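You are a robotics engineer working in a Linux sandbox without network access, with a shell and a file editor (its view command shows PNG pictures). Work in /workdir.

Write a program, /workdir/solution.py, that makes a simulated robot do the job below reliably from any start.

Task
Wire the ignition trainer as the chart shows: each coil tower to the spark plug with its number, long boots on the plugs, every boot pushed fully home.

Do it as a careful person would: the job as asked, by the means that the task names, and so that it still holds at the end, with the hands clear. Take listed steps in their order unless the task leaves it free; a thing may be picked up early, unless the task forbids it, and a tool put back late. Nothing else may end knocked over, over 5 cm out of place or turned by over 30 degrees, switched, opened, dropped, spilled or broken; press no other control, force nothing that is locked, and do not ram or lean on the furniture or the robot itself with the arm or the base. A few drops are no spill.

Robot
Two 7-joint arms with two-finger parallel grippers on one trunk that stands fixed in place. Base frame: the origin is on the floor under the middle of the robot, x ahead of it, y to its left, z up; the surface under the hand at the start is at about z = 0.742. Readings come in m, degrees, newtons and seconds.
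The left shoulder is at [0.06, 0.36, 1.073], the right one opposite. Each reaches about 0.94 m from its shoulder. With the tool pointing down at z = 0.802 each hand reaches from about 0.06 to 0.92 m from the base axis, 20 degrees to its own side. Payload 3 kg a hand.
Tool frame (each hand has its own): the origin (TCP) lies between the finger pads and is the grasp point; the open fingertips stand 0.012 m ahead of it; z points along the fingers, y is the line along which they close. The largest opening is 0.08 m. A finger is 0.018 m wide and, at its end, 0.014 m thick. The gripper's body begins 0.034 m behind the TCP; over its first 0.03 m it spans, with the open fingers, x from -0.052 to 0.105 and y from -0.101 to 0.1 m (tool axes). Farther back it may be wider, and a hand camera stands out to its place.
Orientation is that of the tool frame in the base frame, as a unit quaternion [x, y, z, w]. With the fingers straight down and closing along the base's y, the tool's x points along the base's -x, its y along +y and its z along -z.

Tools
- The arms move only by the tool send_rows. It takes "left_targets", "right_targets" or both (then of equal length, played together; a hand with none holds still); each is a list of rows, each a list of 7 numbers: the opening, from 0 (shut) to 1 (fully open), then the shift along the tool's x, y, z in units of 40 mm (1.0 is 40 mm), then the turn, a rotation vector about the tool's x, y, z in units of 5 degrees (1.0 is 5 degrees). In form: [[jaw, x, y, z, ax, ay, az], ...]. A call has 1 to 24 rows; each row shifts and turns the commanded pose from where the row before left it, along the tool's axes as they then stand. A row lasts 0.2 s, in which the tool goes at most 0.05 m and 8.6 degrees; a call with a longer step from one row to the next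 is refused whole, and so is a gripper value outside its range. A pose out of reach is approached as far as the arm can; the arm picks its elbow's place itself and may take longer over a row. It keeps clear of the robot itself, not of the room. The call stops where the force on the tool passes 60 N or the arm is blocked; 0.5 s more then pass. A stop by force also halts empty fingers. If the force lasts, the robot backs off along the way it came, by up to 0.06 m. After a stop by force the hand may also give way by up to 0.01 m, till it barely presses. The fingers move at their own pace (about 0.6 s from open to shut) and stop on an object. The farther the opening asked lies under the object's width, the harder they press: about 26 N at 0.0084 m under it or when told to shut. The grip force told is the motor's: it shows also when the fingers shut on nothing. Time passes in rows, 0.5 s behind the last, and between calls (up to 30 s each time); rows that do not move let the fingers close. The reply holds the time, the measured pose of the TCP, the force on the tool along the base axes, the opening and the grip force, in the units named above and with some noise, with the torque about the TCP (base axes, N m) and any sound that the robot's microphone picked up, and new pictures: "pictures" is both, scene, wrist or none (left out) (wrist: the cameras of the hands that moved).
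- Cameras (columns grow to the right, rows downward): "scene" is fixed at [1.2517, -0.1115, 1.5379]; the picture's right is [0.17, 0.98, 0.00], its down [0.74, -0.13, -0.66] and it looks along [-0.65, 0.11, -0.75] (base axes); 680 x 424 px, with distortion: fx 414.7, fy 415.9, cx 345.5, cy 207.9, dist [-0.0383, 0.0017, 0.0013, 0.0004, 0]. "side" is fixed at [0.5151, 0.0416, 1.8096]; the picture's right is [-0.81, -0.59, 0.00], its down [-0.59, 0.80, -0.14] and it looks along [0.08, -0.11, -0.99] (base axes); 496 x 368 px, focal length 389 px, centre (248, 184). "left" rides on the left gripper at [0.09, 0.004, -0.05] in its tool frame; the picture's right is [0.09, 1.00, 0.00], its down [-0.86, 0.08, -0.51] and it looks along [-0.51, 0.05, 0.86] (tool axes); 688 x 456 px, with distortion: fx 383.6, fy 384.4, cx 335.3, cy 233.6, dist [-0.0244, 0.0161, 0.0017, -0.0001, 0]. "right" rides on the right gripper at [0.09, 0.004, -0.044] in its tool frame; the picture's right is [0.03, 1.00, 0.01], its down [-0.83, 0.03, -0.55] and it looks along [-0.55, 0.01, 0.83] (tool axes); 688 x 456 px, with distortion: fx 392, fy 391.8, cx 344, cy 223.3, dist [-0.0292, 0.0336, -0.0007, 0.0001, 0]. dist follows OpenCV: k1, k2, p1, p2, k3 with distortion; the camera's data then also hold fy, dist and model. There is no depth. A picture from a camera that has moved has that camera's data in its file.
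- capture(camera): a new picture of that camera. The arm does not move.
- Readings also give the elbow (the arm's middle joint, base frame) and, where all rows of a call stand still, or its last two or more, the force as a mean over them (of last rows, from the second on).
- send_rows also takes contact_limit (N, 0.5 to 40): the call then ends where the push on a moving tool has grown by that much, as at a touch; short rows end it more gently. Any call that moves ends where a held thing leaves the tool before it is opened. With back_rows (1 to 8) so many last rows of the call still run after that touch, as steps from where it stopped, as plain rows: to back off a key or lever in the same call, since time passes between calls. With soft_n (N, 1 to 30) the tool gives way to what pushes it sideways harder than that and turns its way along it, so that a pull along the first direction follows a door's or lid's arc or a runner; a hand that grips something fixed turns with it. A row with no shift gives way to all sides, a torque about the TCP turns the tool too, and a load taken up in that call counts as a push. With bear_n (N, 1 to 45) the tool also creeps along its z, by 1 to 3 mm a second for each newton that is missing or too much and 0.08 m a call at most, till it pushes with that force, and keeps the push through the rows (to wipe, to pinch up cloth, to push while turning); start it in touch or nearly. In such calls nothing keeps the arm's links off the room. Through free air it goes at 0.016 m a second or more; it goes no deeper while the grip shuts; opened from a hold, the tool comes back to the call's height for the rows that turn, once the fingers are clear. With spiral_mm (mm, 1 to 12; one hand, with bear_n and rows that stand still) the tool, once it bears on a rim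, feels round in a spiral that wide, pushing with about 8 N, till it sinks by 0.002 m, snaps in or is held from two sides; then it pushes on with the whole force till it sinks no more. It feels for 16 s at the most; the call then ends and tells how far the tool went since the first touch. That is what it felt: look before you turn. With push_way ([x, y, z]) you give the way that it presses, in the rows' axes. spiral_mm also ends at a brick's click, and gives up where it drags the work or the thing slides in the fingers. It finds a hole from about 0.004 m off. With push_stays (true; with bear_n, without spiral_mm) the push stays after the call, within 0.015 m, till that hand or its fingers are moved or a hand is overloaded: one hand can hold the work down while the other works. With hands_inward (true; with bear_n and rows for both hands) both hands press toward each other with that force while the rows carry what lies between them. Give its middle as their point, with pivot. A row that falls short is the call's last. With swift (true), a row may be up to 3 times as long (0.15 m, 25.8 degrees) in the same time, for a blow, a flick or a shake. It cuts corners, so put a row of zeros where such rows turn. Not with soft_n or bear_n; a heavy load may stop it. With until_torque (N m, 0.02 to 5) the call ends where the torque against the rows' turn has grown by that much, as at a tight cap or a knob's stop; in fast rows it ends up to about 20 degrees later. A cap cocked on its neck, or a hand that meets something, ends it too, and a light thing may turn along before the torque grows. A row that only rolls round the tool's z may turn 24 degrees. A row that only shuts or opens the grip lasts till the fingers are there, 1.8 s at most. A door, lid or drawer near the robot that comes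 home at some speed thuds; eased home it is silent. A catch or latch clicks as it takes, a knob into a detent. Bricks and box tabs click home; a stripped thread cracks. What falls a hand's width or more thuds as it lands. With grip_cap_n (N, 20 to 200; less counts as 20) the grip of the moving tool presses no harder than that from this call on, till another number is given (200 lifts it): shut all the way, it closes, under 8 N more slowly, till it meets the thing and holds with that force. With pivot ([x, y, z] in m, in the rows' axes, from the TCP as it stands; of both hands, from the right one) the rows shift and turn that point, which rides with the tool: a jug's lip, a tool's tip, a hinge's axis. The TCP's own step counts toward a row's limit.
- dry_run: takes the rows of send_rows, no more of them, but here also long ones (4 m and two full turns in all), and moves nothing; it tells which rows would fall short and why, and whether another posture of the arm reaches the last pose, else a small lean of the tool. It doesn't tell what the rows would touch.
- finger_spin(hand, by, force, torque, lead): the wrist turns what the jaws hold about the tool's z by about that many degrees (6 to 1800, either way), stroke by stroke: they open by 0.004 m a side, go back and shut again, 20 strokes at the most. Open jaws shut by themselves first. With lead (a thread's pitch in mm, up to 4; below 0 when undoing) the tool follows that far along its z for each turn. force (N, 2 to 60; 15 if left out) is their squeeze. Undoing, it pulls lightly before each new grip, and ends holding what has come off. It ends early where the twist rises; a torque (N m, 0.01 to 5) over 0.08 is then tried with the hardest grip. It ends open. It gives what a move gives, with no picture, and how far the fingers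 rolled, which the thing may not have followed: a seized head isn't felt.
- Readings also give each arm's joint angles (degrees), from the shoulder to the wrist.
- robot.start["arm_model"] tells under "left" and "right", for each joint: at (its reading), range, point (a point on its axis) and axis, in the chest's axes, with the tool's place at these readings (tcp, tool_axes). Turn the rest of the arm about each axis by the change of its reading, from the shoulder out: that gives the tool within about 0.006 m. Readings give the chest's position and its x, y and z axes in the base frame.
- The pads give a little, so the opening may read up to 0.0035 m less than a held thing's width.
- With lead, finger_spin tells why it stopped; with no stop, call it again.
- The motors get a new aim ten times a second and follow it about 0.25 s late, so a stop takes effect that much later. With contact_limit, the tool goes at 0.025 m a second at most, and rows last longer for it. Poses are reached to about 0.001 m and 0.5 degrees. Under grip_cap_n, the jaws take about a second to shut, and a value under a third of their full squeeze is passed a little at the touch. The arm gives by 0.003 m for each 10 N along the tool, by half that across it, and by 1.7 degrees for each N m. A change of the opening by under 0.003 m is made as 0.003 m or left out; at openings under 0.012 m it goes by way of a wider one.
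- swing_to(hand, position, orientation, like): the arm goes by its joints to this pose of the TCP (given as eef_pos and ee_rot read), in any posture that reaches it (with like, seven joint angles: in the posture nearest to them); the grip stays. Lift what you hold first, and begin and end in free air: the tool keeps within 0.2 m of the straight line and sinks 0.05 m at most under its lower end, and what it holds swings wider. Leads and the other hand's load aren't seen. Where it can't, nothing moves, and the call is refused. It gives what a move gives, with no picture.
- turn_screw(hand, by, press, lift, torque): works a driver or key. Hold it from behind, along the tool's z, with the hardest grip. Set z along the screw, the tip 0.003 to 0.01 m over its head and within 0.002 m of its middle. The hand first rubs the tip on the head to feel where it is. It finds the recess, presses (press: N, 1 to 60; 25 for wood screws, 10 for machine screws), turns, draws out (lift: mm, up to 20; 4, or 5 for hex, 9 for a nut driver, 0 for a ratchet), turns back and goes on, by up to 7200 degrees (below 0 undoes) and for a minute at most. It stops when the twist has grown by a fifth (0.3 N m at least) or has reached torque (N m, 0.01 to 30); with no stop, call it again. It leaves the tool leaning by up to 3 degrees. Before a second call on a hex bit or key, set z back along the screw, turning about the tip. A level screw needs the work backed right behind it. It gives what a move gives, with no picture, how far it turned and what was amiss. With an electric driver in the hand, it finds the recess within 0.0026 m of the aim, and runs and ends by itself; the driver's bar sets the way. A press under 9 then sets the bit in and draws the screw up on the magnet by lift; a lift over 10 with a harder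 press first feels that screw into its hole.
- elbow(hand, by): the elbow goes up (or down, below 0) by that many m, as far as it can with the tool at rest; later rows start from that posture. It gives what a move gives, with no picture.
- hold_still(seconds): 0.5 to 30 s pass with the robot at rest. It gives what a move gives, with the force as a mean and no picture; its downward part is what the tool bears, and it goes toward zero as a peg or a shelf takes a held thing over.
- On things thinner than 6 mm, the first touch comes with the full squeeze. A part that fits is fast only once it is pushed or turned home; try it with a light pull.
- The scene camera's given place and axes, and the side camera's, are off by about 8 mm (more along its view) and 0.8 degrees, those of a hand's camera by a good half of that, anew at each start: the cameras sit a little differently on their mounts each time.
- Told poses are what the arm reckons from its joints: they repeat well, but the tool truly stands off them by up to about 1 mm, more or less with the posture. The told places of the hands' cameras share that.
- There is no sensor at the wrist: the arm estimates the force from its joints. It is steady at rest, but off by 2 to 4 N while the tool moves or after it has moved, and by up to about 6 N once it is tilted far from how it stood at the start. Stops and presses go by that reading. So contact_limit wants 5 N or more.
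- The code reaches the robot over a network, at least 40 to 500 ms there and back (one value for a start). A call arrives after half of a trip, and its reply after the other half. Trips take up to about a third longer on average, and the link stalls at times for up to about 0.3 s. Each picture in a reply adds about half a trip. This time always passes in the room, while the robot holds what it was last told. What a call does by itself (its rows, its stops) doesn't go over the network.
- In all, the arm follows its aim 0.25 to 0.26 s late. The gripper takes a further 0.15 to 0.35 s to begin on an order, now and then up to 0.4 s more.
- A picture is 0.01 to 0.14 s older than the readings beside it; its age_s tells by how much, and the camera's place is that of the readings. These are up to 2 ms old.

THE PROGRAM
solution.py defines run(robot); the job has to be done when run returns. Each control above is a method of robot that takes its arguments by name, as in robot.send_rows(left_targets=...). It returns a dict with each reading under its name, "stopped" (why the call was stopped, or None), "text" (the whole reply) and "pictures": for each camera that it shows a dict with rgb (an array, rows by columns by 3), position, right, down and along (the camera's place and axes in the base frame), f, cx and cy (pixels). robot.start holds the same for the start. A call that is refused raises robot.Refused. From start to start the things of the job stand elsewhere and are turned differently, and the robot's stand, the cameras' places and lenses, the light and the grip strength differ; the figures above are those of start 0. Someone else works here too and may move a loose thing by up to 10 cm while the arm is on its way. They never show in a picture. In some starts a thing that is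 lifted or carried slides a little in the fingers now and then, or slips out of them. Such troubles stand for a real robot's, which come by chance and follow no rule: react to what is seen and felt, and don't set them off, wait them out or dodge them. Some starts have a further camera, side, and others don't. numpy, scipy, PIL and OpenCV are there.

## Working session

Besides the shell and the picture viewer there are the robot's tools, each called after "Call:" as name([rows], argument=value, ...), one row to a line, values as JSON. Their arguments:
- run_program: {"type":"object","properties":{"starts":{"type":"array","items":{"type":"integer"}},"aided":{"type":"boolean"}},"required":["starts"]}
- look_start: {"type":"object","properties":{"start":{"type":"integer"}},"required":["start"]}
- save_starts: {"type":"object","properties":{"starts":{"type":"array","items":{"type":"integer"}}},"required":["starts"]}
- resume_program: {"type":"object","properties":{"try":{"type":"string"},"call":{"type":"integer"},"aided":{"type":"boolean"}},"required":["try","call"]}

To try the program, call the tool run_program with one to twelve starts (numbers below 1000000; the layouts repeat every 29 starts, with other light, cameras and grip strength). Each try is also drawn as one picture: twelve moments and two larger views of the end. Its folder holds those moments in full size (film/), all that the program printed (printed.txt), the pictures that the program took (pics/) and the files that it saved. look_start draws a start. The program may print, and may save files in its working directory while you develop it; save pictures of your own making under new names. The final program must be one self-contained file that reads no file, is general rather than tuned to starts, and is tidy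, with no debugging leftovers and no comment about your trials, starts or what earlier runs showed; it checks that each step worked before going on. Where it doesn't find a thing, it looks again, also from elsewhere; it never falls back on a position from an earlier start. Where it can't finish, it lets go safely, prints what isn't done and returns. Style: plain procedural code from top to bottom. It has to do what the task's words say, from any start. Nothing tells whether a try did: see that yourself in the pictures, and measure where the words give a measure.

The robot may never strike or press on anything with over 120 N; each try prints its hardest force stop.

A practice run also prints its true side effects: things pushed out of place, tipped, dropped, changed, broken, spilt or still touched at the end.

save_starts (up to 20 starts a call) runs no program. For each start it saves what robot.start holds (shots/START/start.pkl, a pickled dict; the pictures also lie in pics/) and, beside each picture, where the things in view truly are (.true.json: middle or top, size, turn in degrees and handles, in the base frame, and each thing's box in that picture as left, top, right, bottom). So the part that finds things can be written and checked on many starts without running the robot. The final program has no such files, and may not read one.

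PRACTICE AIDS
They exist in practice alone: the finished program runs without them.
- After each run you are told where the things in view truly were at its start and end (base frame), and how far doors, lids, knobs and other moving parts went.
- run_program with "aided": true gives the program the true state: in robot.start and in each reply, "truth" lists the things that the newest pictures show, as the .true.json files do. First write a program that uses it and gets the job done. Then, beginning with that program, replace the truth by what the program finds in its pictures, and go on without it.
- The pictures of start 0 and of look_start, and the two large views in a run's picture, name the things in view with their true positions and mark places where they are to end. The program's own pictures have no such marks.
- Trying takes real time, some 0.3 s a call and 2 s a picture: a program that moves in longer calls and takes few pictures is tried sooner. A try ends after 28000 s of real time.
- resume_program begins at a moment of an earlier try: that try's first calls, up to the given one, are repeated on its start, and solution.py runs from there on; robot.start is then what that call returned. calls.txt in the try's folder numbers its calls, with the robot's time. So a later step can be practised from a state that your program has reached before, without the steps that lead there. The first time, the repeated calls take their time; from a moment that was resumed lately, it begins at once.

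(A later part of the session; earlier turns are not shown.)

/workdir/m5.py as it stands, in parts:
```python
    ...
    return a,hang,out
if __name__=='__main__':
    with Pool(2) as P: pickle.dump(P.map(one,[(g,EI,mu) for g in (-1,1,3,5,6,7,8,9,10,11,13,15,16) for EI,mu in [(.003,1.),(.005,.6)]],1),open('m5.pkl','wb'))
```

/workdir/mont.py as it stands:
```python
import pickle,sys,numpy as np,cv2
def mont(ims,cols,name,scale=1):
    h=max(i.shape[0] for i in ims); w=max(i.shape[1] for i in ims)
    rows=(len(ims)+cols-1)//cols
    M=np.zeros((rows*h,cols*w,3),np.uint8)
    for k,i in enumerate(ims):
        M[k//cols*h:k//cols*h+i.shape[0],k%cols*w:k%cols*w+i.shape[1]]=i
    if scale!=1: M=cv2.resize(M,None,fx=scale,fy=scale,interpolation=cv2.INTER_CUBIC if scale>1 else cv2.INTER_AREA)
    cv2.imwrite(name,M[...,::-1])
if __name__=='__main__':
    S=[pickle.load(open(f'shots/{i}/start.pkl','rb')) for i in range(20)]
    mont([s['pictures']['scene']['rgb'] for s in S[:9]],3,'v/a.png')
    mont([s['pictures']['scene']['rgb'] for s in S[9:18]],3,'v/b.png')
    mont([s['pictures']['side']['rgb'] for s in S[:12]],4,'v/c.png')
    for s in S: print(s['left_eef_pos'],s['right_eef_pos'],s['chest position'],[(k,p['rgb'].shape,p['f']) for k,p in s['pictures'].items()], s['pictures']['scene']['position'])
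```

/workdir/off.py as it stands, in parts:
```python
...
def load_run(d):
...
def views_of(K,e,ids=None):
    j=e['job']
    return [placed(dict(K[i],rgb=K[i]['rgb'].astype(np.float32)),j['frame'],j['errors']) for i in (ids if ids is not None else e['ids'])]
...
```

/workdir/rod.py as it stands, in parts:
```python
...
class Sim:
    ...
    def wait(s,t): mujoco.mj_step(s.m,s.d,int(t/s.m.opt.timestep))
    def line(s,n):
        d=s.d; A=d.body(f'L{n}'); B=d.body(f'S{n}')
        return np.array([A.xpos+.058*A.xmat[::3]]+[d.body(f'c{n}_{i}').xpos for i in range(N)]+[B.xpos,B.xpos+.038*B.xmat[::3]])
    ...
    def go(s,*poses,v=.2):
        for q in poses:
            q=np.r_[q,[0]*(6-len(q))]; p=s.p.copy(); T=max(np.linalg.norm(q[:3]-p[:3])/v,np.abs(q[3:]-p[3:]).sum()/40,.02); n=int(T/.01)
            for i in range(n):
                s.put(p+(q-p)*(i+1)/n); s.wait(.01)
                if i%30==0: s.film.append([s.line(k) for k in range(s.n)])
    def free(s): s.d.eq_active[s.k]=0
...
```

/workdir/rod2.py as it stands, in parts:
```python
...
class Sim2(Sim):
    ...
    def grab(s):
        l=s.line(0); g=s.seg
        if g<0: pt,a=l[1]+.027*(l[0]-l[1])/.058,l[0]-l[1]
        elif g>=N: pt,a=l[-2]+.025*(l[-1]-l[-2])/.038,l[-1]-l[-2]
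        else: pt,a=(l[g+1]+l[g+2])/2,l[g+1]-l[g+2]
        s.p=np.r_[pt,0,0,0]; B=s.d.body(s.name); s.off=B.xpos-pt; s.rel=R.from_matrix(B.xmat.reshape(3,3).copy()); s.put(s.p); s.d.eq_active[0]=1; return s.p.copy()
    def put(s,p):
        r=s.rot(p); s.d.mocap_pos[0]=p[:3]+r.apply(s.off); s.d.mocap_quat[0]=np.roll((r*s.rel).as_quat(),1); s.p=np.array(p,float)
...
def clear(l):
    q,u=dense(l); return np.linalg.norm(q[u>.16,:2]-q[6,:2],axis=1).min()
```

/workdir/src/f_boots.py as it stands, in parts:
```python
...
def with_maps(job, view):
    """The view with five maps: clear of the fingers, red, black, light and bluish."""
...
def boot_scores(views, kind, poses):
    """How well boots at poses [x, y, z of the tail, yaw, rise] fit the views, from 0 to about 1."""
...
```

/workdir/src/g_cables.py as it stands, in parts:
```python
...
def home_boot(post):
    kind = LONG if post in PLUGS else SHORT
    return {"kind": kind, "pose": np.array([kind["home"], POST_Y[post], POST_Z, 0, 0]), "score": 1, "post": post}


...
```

```bash
cd /workdir && cat > m7.py <<'E'
from rod2 import *
from multiprocessing import Pool
V=[(.14,.02,.055),(.18,.02,.055),(.18,-.03,.055),(.18,.0,.04)]
def one(a):
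    seg,EI,mu=a; s=Sim2(seg,EI=EI,mu=mu); s.wait(.3); p=s.grab(); s.go(np.r_[p[:2],.4]); s.wait(2)
    q=s.d.qpos.copy(); out=[]; boot=seg<0 or seg>=N
    for off,x,z in V:
        y=off*np.clip((.19-(seg+.5)*L/N)/.06,-1,1)
        s.d.qpos[:]=q; s.d.qvel[:]=0; s.d.qpos[:2]+=[x,y]; s.d.eq_active[0]=1; s.put(np.r_[p[0]+x,p[1]+y,.4,0,0,0]); s.film=[]
        s.go(np.r_[p[0]+x,p[1]+y,.3 if boot else .22],np.r_[p[:2],.012 if boot else z-.004],v=.15); s.wait(.2); l1=s.line(0); s.free(); s.wait(.8); l=s.line(0)
        out.append('%2.0f%s/%.0f'%(100*clear(l),'^' if l[:,2].max()>.03 else ' ',100*np.linalg.norm((l-l1)[:,:2],axis=1).max()))
    return out
if __name__=='__main__':
    G=(-1,1,3,4,5,6,7,8,9,11,13,15,16)
    with Pool(2) as P: R_=P.map(one,[(g,EI,mu) for g in G for EI,mu in [(.003,1.),(.005,.6)]],1)
    for g,a,b in zip(G,R_[::2],R_[1::2]): print('%3d'%g,*a,' | ',*b)
E
python m7.py; grep -h 'in hand' runs/011_*/log.txt | awk '{printf "%.0f ", $5*1000}'; echo; cat > z5.py <<'E'
from off import *
from multiprocessing import Pool
def one(d):
    K,E=load_run(d); R={(k,s):[] for k in 'LS' for s in (0,1)}
    for e in [e for e in E if 'ids' in e][:12]:
        job=e['job']; V=[with_maps(job,v) for v in views_of(K,e)[:6]]
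        for p in range(12):
            b=home_boot(p); sc=boot_scores(V,b['kind'],b['pose']-np.outer(np.arange(-.003,.009,.001),[1,0,0,0,0])).max()
            R['L' if p<6 else 'S',int(p in job['seated'])].append(sc)
    return d+' '+' '.join('%s%d %.2f-%.2f'%(*k,min(v),max(v)) for k,v in R.items() if v)
with Pool(2) as P: print(*P.map(one,['011_start%d'%i for i in (0,1,2,4,6,8,17,19)],1),sep='\n')
E
python z5.py
```

```text
 -1 13 /0 13 /1 13 /1 13 /1  |  12 /0 13 /1 13 /0 13 /1
  1 13 /1 13 /1 13 /1 13 /1  |  11 /1 11 /1 12 /1 12 /1
  3 13 /1 13 /1 13 /1 13 /1  |  11 /0 12 /1 12 /1 13 /0
  4 13 /2 13 /2 13 /2 13 /2  |  11 /1 12 /1 12 /1 12 /1
  5 12 /2 12 /2 13 /2 13 /2  |   8 /1  9 /1  8 /1  9 /1
  6  7 /1  8 /1  9 /1  8 /1  |   5 /1  5 /1  5 /1  5 /0
  7  5 /1  5 /1  5 /18  5 /0  |   5 /1  5 /1  5 /1  5 /0
  8 10 /1 11 /2 13 /2 12 /2  |   9 /1 10 /1  9 /1  9 /1
  9 13 /2 13 /3 13 /2 13 /2  |  13 /1 13 /1 13 /1 13 /1
 11 13 /1 13 /1 13 /1 13 /1  |  13 /1 13 /1 13 /2 13 /1
 13 13 /2 13 /2 13 /3 13 /1  |  13 /3 13 /3 13 /4 13 /2
 15 13 /2 13 /2 13 /2 13 /2  |  13 /3 13 /3 13 /4 13 /3
 16 13 /0 13 /1 13 /0 13 /1  |  13 /1 13 /1 13 /3 13 /2
-7 1 -5 -1 -1 -4 0 -1 0 1 1 2 -0 1 -2 1 -1 1 -1 -5 -4 1 -1 -0 -2 -0 -2 -1 -4 -1 -1 -3 0 2 -1 -6 -0 -1 -2 -0 -2 -0 2 -3 -2 0 -0 -2 0 -1 -2 2 -2 -1 1 -0 -0 -0 
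011_start0 L0 -0.04-0.05 L1 -0.04-0.65 S0 -0.04--0.04 S1 0.61-0.79
011_start1 L0 -0.04-0.02 L1 0.41-0.67 S0 -0.04--0.03 S1 0.75-0.87
011_start2 L0 -0.04-0.02 L1 0.46-0.71 S0 -0.04-0.05 S1 0.68-0.87
011_start4 L0 -0.04-0.17 L1 0.28-0.66 S0 -0.04--0.04 S1 0.35-0.75
011_start6 L0 -0.04--0.03 L1 0.37-0.62 S0 -0.04--0.04 S1 -0.04-0.85
011_start8 L0 -0.04-0.15 L1 -0.04-0.63 S0 -0.04--0.04 S1 0.58-0.77
011_start17 L0 -0.04-0.18 L1 -0.04-0.65 S0 -0.04--0.04 S1 0.70-0.77
011_start19 L0 -0.04-0.18 L1 -0.02-0.67 S0 -0.04--0.04 S1 0.51-0.80
```

```bash
cd /workdir && wc -l src/*.py && cat build.sh && cat src/a_head.py src/b_motion.py src/c_camera.py
```

```text
   65 src/a_head.py
  120 src/b_motion.py
   71 src/c_camera.py
  108 src/d_trainer.py
   24 src/dbg.py
   26 src/e_digits.py
  116 src/f_boots.py
  153 src/g_cables.py
  216 src/h_plan.py
  179 src/i_act.py
   40 src/t_main.py
    6 src/z_dbg.py
 1124 total
#!/bin/bash
cd /workdir/src
if [ "$1" = final ]; then cat a_head.py [b-t]_*.py | grep -v '#DBG' > ../solution.py
else cat a_head.py dbg.py [b-t]_*.py z_dbg.py > ../solution.py; fi
python -m py_compile ../solution.py && wc -l ../solution.py
"""Wire the ignition trainer: each coil tower to the spark plug with the same number.

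The number labels give the trainer's place and calibrate the hand cameras. Then, lead by
lead, the cables are traced in pictures from above, a long boot is pushed on a plug, and the
short boot at the other end of that cable is pushed on the tower with the plug's number.

Lengths are in metres, angles in degrees. Places are in the trainer's frame: the origin is on
the table under the middle of the tower tips, x is the way that boots go on, z is up.
A pose is [x, y, z, yaw, pitch, roll]; with all three angles 0 the fingers point down and
the hand's camera looks toward +x.
"""
import itertools

import cv2
import numpy as np
from scipy import ndimage
from scipy.optimize import least_squares, linear_sum_assignment
from scipy.spatial import cKDTree
from scipy.spatial.transform import Rotation

# The trainer. Its twelve posts are six plugs and then six towers, each from left to right.
POST_Y = np.array([0.3, 0.24, 0.18, -0.18, -0.24, -0.3, 0.102, 0.064, 0.019, -0.019, -0.064, -0.102])
POST_Z = 0.0525
PLUGS, TOWERS = range(6), range(6, 12)
LABELS = np.c_[[0.0578] * 6 + [0.05] * 6, POST_Y, [0.079] * 6 + [0.077] * 6]
LABEL_SIDE = 0.024
DIGITS = """
.##.. .###. .###. ..##. ####. .###.
###.. ##.## ##.## ..##. ##... ##...
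..#.. ...## ...## .#.#. ####. ##...
..#.. ..##. ..##. .#.#. ##### #####
..#.. .##.. ...## ##.## ....# ##..#
..#.. ##... ##.## ##### #..## ##.##
##### ##### .###. ...#. .###. .###.
"""

# The leads. For a boot: its length, its radius, how far from its tail it may be gripped, the
# posts that take it, how far it goes over one, and the x of its tail when it is home.
LONG = {"length": 0.058, "radius": 0.0085, "grips": [0.028, 0.042], "posts": PLUGS, "depth": 0.031, "home": -0.0395}
SHORT = {"length": 0.038, "radius": 0.0095, "grips": [0.025], "posts": TOWERS, "depth": 0.017, "home": -0.021}
TAPER = 0.014
CABLE_LENGTH = 0.433
CABLE_RADIUS = 0.0035
TRACE_STEP = 0.007
BEND_COST = 2.5
SURE_BOOT = 0.6
SURE_PAIR = 5
LOOKOUTS = [(-0.15, 0.15, -8), (-0.2, 0.3, -28), (-0.13, 0.5, -14), (-0.1, 0.17, -28), (-0.24, 0.42, -5)]
REST = (-0.2, 0.56, -18)
BOOT_BALLS = 6
HIGH = 0.17
HANG = 0.4
SAFE_X = -0.29
HOME_WITHIN = 0.0013
MOST_STEPS = 20

# The robot.
SIDES = {"left": 1, "right": -1}
ROUGH_TABLE_Z = 0.742
FULL_OPENING = 0.08
FINGERTIP = 0.012
# A finger's half width and thickness at two places along the tool's z.
FINGER_SECTIONS = [(FINGERTIP, 0.009, 0.014), (-0.034, 0.011, 0.027)]


# ---------------------------------------------------------------- moving the arms

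def unit(vectors):
    return vectors / np.maximum(np.linalg.norm(vectors, axis=-1, keepdims=True), 1e-12)


def heading(yaw, rise=0.0):
    """Unit vectors with that yaw, rising by that angle."""
    yaw, rise = np.broadcast_arrays(np.radians(yaw), np.radians(rise))
    return np.stack([np.cos(yaw) * np.cos(rise), np.sin(yaw) * np.cos(rise), np.sin(rise)], -1)


def yaw_of(vector):
    return float(np.degrees(np.arctan2(vector[1], vector[0])))


def about_z(yaw):
    return Rotation.from_euler("z", yaw, degrees=True).as_matrix()


def tool_axes(pose):
    lean = Rotation.from_euler("ZXY", [pose[3], pose[5], -pose[4]], degrees=True)
    return lean.as_matrix() * [-1, 1, -1]


def from_base(frame, point):
    """A point of the base frame in a frame that is given as [x, y, z, yaw]."""
    return (np.asarray(point) - frame[:3]) @ about_z(frame[3])


def wrist_turn(job, hand, pose):
    """About how far the last joint stands from the middle of its range at that pose."""
    middle = yaw_of(pose[:3] - from_base(job["frame"], job["shoulder"][hand])) - 45 * SIDES[hand]
    return (pose[3] - middle + 180) % 360 - 180, middle


def unwound(job, hand, pose):
    """The pose, with the yaw at which the last joint is within its range."""
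    pose = np.array(pose, float)
    pose[3] = sum(wrist_turn(job, hand, pose))
    return pose


def stretch(job, hand, pose):
    """The distance from the shoulder to the wrist at that pose."""
    along = tool_axes(pose)[:, 2]
    arm = pose[:3] - 0.207 * along - from_base(job["frame"], job["shoulder"][hand])
    return np.linalg.norm(arm - 0.088 * unit(arm - along * (arm @ along)))


def pose_of(job, hand):
    axes = about_z(-job["frame"][3]) @ Rotation.from_quat(job["reply"][hand + "_ee_rot"]).as_matrix()
    yaw, roll, pitch = Rotation.from_matrix(axes * [-1, 1, -1]).as_euler("ZXY", degrees=True)
    return unwound(job, hand, [*from_base(job["frame"], job["reply"][hand + "_eef_pos"]), yaw, -pitch, roll])


def raised(pose, by):
    return np.asarray(pose) + [0, 0, by, 0, 0, 0]


def at_height(pose, z):
    return raised(pose, z - pose[2])


def drawn_back(pose, by):
    """The pose, moved back along the fingers."""
    return pose - by * np.r_[tool_axes(pose)[:, 2], 0, 0, 0]


def rows_through(job, hand, poses, step):
    """Rows that lead from where the hand is through the poses, at most step apart."""
    rows, here = [], pose_of(job, hand)
    for pose in poses:
        way = unwound(job, hand, pose) - here
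        count = int(np.ceil(max(np.linalg.norm(way[:3]) / step, np.abs(way[3:]).sum() / max(step * 180, 8), 0.5)))
        for _ in range(count):
            axes, here = tool_axes(here), here + way / count
            turn = Rotation.from_matrix(axes.T @ tool_axes(here)).as_rotvec(degrees=True)
            rows.append([job["jaw"][hand], *(way[:3] @ axes / count / 0.04).tolist(), *(turn / 5).tolist()])
    return rows


def still_rows(job, hand, count):
    return [[job["jaw"][hand], 0, 0, 0, 0, 0, 0]] * count


def send(job, rows, **options):
    """Play the rows of one hand or both. True if nothing stopped them."""
    count = max(len(part) for part in rows.values())
    rows = {hand: part + still_rows(job, hand, count - len(part)) for hand, part in rows.items()}
    for first in range(0, count, 24):
        targets = {hand + "_targets": part[first:first + 24] for hand, part in rows.items()}
        job["reply"] = job["robot"].send_rows(**targets, **options)
        note(job, rows, options)  #DBG
        if job["reply"]["stopped"]:
            return False
    return True


def move(job, hand, *poses, step=0.045, **options):
    return send(job, {hand: rows_through(job, hand, poses, step)}, **options)


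def move_both(job, poses):
    return send(job, {hand: rows_through(job, hand, [pose], 0.045) for hand, pose in poses.items()})


def set_jaw(job, hand, opening):
    """Open or shut the fingers, and give the gap at which they end."""
    job["jaw"][hand] = float(opening / FULL_OPENING)
    send(job, {hand: still_rows(job, hand, 2)})
    return job["reply"][hand + "_finger_gap"]


def can_follow(job, hand, *poses):
    reply = job["robot"].dry_run(**{hand + "_targets": rows_through(job, hand, poses, 0.25)[:24]})
    if hand + " hand would fall short" in reply: log(job, 'dry', hand, reply["text"])  #DBG
    return hand + " hand would fall short" not in reply


# ---------------------------------------------------------------- the hand cameras

def take_picture(job, hand):
    """A picture with its lens, its told place, and that place as seen from the tool."""
    shot = job["robot"].capture(camera=hand)["pictures"][hand]
    place = np.array(shot["position"], float)
    axes = np.array([shot["right"], shot["down"], shot["along"]], float).T
    tool = Rotation.from_quat(job["reply"][hand + "_ee_rot"]).as_matrix()
    picture = {"hand": hand, "rgb": np.asarray(shot["rgb"], np.float32), "told": (place, axes),
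               "mount": ((place - job["reply"][hand + "_eef_pos"]) @ tool, tool.T @ axes),
               "focal": np.array([shot["f"], shot.get("fy", shot["f"])]),
               "centre": np.array([shot["cx"], shot["cy"]]), "dist": np.array(shot.get("dist", [0.0] * 5)),
               "gap": job["reply"][hand + "_finger_gap"]}
    keep(job, picture)  #DBG
    return picture


def corrected(camera, error):
    """A camera's place and axes, shifted and turned by the error of its mount."""
    place, axes = camera
    return place + axes @ error[:3], axes @ Rotation.from_rotvec(error[3:], degrees=True).as_matrix()


def placed(picture, frame, errors):
    """The picture as a view: with its camera's true place and axes in the frame."""
    place, axes = corrected(picture["told"], errors[picture["hand"]])
    return dict(picture, place=from_base(frame, place), axes=about_z(-frame[3]) @ axes)


def project(view, points):
    """The pixels of the points; far outside the picture for points out of the lens's field."""
    local = (points - view["place"]) @ view["axes"]
    depth = np.maximum(local[..., 2], 1e-6)
    x, y = np.clip(local[..., 0] / depth, -1.3, 1.3), np.clip(local[..., 1] / depth, -1.0, 1.0)
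    k1, k2, p1, p2 = view["dist"][:4]
    r2 = x * x + y * y
    gain = 1 + r2 * (k1 + k2 * r2) + 2 * (p1 * y + p2 * x)
    return np.stack([x * gain + p2 * r2, y * gain + p1 * r2], -1) * view["focal"] + view["centre"]


def sample(image, pixels):
    """The image's values at the pixels, 0 outside it."""
    flat = pixels.reshape(-1, 2).astype(np.float32)
    padded = np.pad(flat, ((0, -len(flat) % 1024), (0, 0))).reshape(-1, 1024, 2)
    values = cv2.remap(image, padded, None, cv2.INTER_LINEAR)
    return values.reshape(-1, *image.shape[2:])[:len(flat)].reshape(pixels.shape[:-1] + image.shape[2:])


def level_grid(middle, half_x, half_y, cell):
    """Points on the level plane round middle; x runs down the rows, y along them."""
    xs, ys = (np.arange(-round(half / cell), round(half / cell) + 1) * cell for half in (half_x, half_y))
    return np.stack(np.meshgrid(xs, ys, [0.0], indexing="ij"), -1)[:, :, 0] + middle


def aimed(job, hand, point, distance, yaw, pitch):
    """The pose at which the hand's camera looks at the point, drawn in if it is out of reach."""
    place, axes = job["mount"][hand]
    pose = np.array([0, 0, 0, yaw, pitch, 0], float)
    pose[:3] = point - tool_axes(pose) @ (place + distance * axes[:, 2])
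    inward = unit((from_base(job["frame"], job["shoulder"][hand]) - pose[:3])[:2])
    for _ in range(40):
        reach = stretch(job, hand, pose)
        pose[:2] += 0.01 * inward * (int(reach > 0.68) - int(reach < 0.27))
    return pose


def lookout(job, hand, x, y, pitch):
    """The pose high over the table from which the hand looks at (x, y), mirrored to its own side."""
    return aimed(job, hand, [x, y * SIDES[hand], 0], job["focal"][hand] / 880, 0, pitch)
```

```bash
cd /workdir && cat src/d_trainer.py src/e_digits.py src/f_boots.py
```

```text
# ---------------------------------------------------------------- finding the trainer

def square_edges(view, grid, cell, band):
    """How much brighter it is inside than outside each of the four sides of a label at each grid point."""
    light = np.sqrt(sample(view["rgb"].mean(2), project(view, grid)))
    half = round(LABEL_SIDE / 2 / cell)
    sides = []
    for axis in (0, 1):
        slope = ndimage.gaussian_filter1d(light, band / cell, axis, order=1) * band / cell
        slope = ndimage.uniform_filter1d(slope, 2 * half - 1, 1 - axis)
        sides += [np.roll(slope, half, axis), -np.roll(slope, -half, axis)]
    return np.array(sides)


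def find_coil(view, middle, half_x, half_y, yaws):
    """The row of six tower labels in a view, as a frame [x, y, z, yaw] within the view's, or None."""
    best, found, cell = 0.35, None, 0.002
    for yaw, z in itertools.product(yaws, np.arange(-0.03, 0.031, 0.01)):
        turn = about_z(yaw)
        grid = level_grid([0, 0, z + LABELS[6, 2]], half_x, half_y, cell) @ turn.T + middle
        squares = cv2.GaussianBlur(np.maximum(square_edges(view, grid, cell, 0.002).min(0), 0), (0, 0), 0.7)
        row = np.array([np.roll(squares, -round(y / cell), 1) for y in POST_Y[TOWERS]])
        score = np.prod(row, 0) ** (1 / 6)
        if score.max() > best:
            best = score.max()
            found = np.r_[grid.reshape(-1, 3)[score.argmax()] - turn @ (LABELS[6] * [1, 0, 1]), yaw]
    log(None, 'coil', round(best, 2), found)  #DBG
    return found


def label_pixels(view, posts, within):
    """The pixel of the middle of each of these posts' labels that shows near its expected place."""
    pixels, cell = {}, 0.00025
    for post in posts:
        grid = level_grid(LABELS[post], within + 0.016, within + 0.016, cell)
        margin = round(0.016 / cell)
        sides = square_edges(view, grid, cell, 0.0007)[:, margin:-margin, margin:-margin]
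        score = np.prod(np.maximum(sides, 0), 0) ** 0.25
        i, j = np.unravel_index(score.argmax(), score.shape)
        if score.max() > 0.12 and 0 < min(i, j) and max(i, j) < len(score) - 1:
            pixels[post] = project(view, grid[i + margin, j + margin])
    return pixels


def fit_to_labels(job, pictures, marks):
    """Fit the trainer's frame and the errors of both camera mounts; gives the median miss in pixels."""
    def misses(x):
        errors = {"left": x[4:10], "right": x[10:]}
        found = [project(placed(picture, x[:4], errors), LABELS[list(mark)]) - list(mark.values())
                 for picture, mark in zip(pictures, marks) if mark]
        return np.r_[np.concatenate(found).ravel(), x[4:] * np.tile([30, 30, 30, 0.7, 0.7, 0.7], 2)]

    start = np.r_[job["frame"], job["errors"]["left"], job["errors"]["right"]]
    fit = least_squares(misses, start, loss="soft_l1", f_scale=0.5, x_scale="jac")
    job["frame"], job["errors"] = fit.x[:4], {"left": fit.x[4:10], "right": fit.x[10:]}
    log(job, 'fit', [len(m) for m in marks], np.percentile(np.abs(fit.fun), [50, 90, 99]), fit.x)  #DBG
    return np.median(np.abs(fit.fun))


def calibrate(job, pictures):
    """Refine the trainer's frame and the camera mounts: first by the tower labels, then by all."""
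    marks = []
    for picture in pictures:
        coil = find_coil(placed(picture, job["frame"], job["errors"]), [0.05, 0, 0], 0.07, 0.17, [-2, 0, 2])
        marks.append({})
        if coil is not None:
            frame = job["frame"] + np.r_[about_z(job["frame"][3]) @ coil[:3], coil[3]]
            marks[-1] = label_pixels(placed(picture, frame, job["errors"]), TOWERS, 0.005)
    if any(sum(len(m) > 3 for p, m in zip(pictures, marks) if p["hand"] == hand) < 3 for hand in SIDES):
        return False
    miss = fit_to_labels(job, pictures, marks)
    for within in (0.004, 0.002):
        marks = [label_pixels(placed(p, job["frame"], job["errors"]), range(12), within) for p in pictures]
        miss = fit_to_labels(job, pictures, marks)
    for hand in SIDES:
        places, axes = zip(*(picture["mount"] for picture in pictures if picture["hand"] == hand))
        told = np.mean(places, 0), Rotation.from_matrix(axes).mean().as_matrix()
        job["mount"][hand] = corrected(told, job["errors"][hand])
    return miss < 0.8


def find_trainer(job):
    """Look out for the trainer from several places, and calibrate on it from all round."""
    for x, y, yaw, pitch in [(0.42, 0, 0, 0), (0.45, 0, 0, 15), (0.42, 0.15, 15, 5), (0.42, -0.15, -15, 5),
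                             (0.42, 0, 0, -20)]:
        job["frame"] = np.array([0, 0, ROUGH_TABLE_Z, 0])
        job["errors"] = {hand: np.zeros(6) for hand in SIDES}
        move_both(job, {hand: [x, y + 0.15 * side, 0.38, yaw - 10 * side, pitch, 0] for hand, side in SIDES.items()})
        pictures = [take_picture(job, hand) for hand in SIDES]
        job["mount"] = {picture["hand"]: picture["mount"] for picture in pictures}
        job["focal"] = {picture["hand"]: picture["focal"][0] for picture in pictures}
        views = (placed(picture, job["frame"], job["errors"]) for picture in pictures)
        coils = (find_coil(view, [0.7, y, 0], 0.35, 0.45, range(-45, 46, 3)) for view in views)
        coil = next((coil for coil in coils if coil is not None), None)
        if coil is None:
            continue
        job["frame"] = job["frame"] + coil
        for hand, side in SIDES.items():
            move_both(job, {each: lookout(job, each, *REST) for each in SIDES if each != hand})
            for turn, lean in [(-50, 0), (0, 22), (45, 0), (0, -22)]:
                distance = job["focal"][hand] / 1500
                move(job, hand, aimed(job, hand, [0.02, 0.07 * side, 0.078], distance, turn * side, lean))
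                pictures.append(take_picture(job, hand))
        if calibrate(job, pictures):
            return [placed(picture, job["frame"], job["errors"]) for picture in pictures]
    return None


def label_digit(view, post):
    """How well a post's label fits each of the digits 1 to 6 in a view."""
    grid = level_grid(LABELS[post], 0.0095, 0.0095, 0.00025)[::-1, ::-1]
    light = sample(view["rgb"].mean(2), project(view, grid))
    ink = light < np.percentile(light, [3, 90]).mean()
    rows, columns = np.flatnonzero(ink.sum(1) > 3), np.flatnonzero(ink.sum(0) > 3)
    if len(rows) < 20 or len(columns) < 10:
        return np.zeros(6)
    shape = cv2.resize(-light[rows[0]:rows[-1] + 1, columns[0]:columns[-1] + 1], (5, 7), interpolation=cv2.INTER_AREA)
    patterns = np.array([[mark == "#" for mark in "".join(DIGITS.split()[k::6])] for k in range(6)])
    return np.corrcoef(shape.ravel(), patterns)[0, 1:]


def read_numbers(views):
    """The number of each of the twelve posts, or None if the labels can't be read."""
    fits = [[np.zeros(6)] for _ in POST_Y]
    for view in views:
        for post in label_pixels(view, range(12), 0.002):
            fits[post].append(label_digit(view, post))
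    fits = np.array([np.max(each, 0) for each in fits])
    digits = np.concatenate([linear_sum_assignment(-fits[posts])[1] for posts in (PLUGS, TOWERS)])
    log(None, 'digits', digits + 1, fits[range(12), digits].round(2), (fits[range(12), digits] - np.sort(fits, 1)[:, -2]).round(2))  #DBG
    clear = fits[range(12), digits] > 0.6
    return digits + 1 if min(clear[PLUGS].sum(), clear[TOWERS].sum()) >= 5 else None


# ---------------------------------------------------------------- finding the boots

def with_maps(job, view):
    """The view with five maps: clear of the fingers, red, black, light and bluish."""
    clear = np.zeros(view["rgb"].shape[:2], np.float32)
    clear[4:-4, 4:-4] = 1
    from_tool = dict(view, place=job["mount"][view["hand"]][0], axes=job["mount"][view["hand"]][1])
    for side in (1, -1):
        corners = [[x * wide, side * (view["gap"] / 2 + y), z] for z, wide, thick in FINGER_SECTIONS
                   for x in (1.1, -1.1) for y in (-0.002, thick + 0.002)]
        cv2.fillConvexPoly(clear, cv2.convexHull(project(from_tool, np.array(corners)).astype(np.int32)), 0)
    pixels = project(view, level_grid([-0.15, 0, 0], 0.17, 0.55, 0.01))
    table = sample(view["rgb"], pixels)[sample(clear, pixels) > 0.9]
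    white = np.median(table if len(table) > 20 else view["rgb"].reshape(-1, 3), 0)
    r, g, b = cv2.split(cv2.GaussianBlur(view["rgb"] / np.maximum(white, 1), (0, 0), 0.7))
    red = np.clip((r - (g + b) / 2) / 0.8, 0, 1)
    black = np.clip((0.7 - np.maximum(r, b)) / 0.3, 0, 1)
    return dict(view, maps=np.dstack([clear, red, black, g, np.clip(b - g, -0.02, 0.08)]))


def look(job, hand):
    return with_maps(job, placed(take_picture(job, hand), job["frame"], job["errors"]))


def boot_scores(views, kind, poses):
    """How well boots at poses [x, y, z of the tail, yaw, rise] fit the views, from 0 to about 1."""
    along = np.linspace(0.008, kind["length"] - 0.004, 6)
    radius = np.interp(along, [0, TAPER], [0.0045, kind["radius"]])
    rings = [np.c_[along, side * radius + np.sign(side) * more, front * radius] for side, more, front in
             [(0, 0, 1), (1, -0.002, 0.3), (-1, -0.002, 0.3), (1, 0.002, 0), (-1, 0.002, 0)]]
    cable = [[s, t, CABLE_RADIUS] for t in (0, 0.0045, -0.0045) for s in (0.002, -0.002, -0.006, -0.01)]
    probes = np.concatenate(rings + [cable]).astype(np.float32)
    tails, axis = poses[:, :3], heading(poses[:, 3], poses[:, 4])
    total, count = 0, 0.2
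    for view in views:
        side = unit(np.cross(view["place"] - tails, axis))
        points = tails[:, None] + probes @ np.stack([axis, side, np.cross(axis, side)], 1)
        values = sample(view["maps"], project(view, points))
        _, red, black, light, bluish = values[:, :30].reshape(-1, 5, 6, 5).transpose(3, 0, 1, 2)
        middle, left, right = values[:, 30:, 1].reshape(-1, 3, 4).transpose(1, 0, 2)
        joint = (0.5 * np.minimum(2 * middle[:, 1:], 1).mean(1) + 0.7 * (middle[:, 1] - middle[:, 0])
                 - 0.9 * np.abs(left - right).mean(1))
        edge = np.abs(light[:, 1:3] - light[:, 3:])
        if kind is LONG:
            body, edge = black[:, :3], np.tanh(edge / 0.4)
        else:
            body = np.clip(1 - black - 3 * red, 0, 1)[:, :3]
            edge = np.tanh(edge / 0.25 + (bluish[:, 1:3] - bluish[:, 3:]) / 0.05) * (red[:, 3:] < 0.1)
        score = np.maximum(joint, 0) * body.mean((1, 2)) ** 2 * np.maximum(0.2 + edge.mean((1, 2)), 0)
        seen = values[..., 0].min(1)
        total, count = total + seen * np.sqrt(score), count + seen
    sunk = kind["radius"] - tails[:, 2] - np.minimum(TAPER * axis[:, 2], kind["length"] * axis[:, 2])
    return total / count - 30 * np.maximum(sunk, 0) - np.clip(-3 * sunk, 0, 0.04) - 0.04 * np.abs(axis[:, 2])


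def fit_boot(views, kind, pose, spread):
    """The boot that fits the views best near that pose."""
    noise = np.random.default_rng(0).normal(size=(8, 200, 5))
    for steps in noise:
        poses = pose + steps * spread
        scores = boot_scores(views, kind, poses)
        best = poses[np.argsort(-scores)[:16]]
        pose, spread = best.mean(0), 0.7 * best.std(0) + 0.3 * np.asarray(spread)
    return {"kind": kind, "pose": pose, "score": scores.max(), "post": None}


def boot_point(boot, from_tail):
    return boot["pose"][:3] + np.multiply.outer(from_tail, heading(*boot["pose"][3:]))


def alike(boot, other):
    """Whether two boots take up much the same room."""
    return np.linalg.norm(boot_point(boot, 0.02) - boot_point(other, 0.02)) < 0.013


def behind_posts(points):
    return (points[..., 0] > 0.06) & (abs(points[..., 1]) < 0.42)


def find_boots(views, kind, seated):
    """The likeliest loose boots of a kind. They are sought where the red of a cable has a corner."""
    guesses = []
    grid = level_grid([-0.16, 0, kind["radius"]], 0.28, 0.78, 0.002)
    around = np.array(list(itertools.product([-0.003, 0, 0.003], [-0.003, 0, 0.003], [0], range(0, 360, 15), [0])))
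    for view in views:
        red = sample(view["maps"][..., 1], project(view, grid))
        corners = cv2.goodFeaturesToTrack(red, 90, 0.04, 4, mask=np.uint8(~behind_posts(grid)), blockSize=4)
        for j, i in [] if corners is None else corners[:, 0].astype(int):
            poses = np.r_[grid[i, j], 0, 0] + around
            scores = boot_scores([view], kind, poses)
            if scores.max() > 0.25:
                ray = np.r_[view["place"] - grid[i, j], 0, 0]
                poses = poses[scores.argmax()] + np.outer(np.arange(0, 0.08, 0.003), ray / ray[2])
                poses = np.concatenate([poses + [0, 0, 0, 0, rise] for rise in (0, -25)])
                scores = boot_scores(views, kind, poses)
                guesses.append({"pose": poses[scores.argmax()], "score": scores.max()})
    tried, boots = [], []
    for guess in sorted(guesses, key=lambda each: -each["score"]):
        if len(seated + tried) < 13 and not any(alike(guess, boot) for boot in seated + tried):
            tried.append(fit_boot(views, kind, guess["pose"], [0.003, 0.003, 0.003, 10, 8]))
    for boot in sorted(tried, key=lambda each: -each["score"]):
        if boot["score"] > 0.3 and not any(alike(boot, other) for other in seated + boots):
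            boots.append(boot)
    return boots[:8 - len(seated)]


def tail_offset(view, tail, axis):
    """How far a boot's tail is ahead of its expected place, along its axis; None if it isn't seen."""
    offsets = np.arange(0.012, -0.035, -0.00025)
    side = unit(np.cross(view["place"] - tail, axis))
    line = tail + CABLE_RADIUS * np.cross(axis, side) + np.outer(offsets, axis)
    red = np.mean([sample(view["maps"][..., 1], project(view, line + t * side)) for t in (-0.001, 0, 0.001)], 0)
    first = np.argmax(red > 0.4 * red.max())
    return offsets[first] if red.max() > 0.2 and first > 0 else None
```

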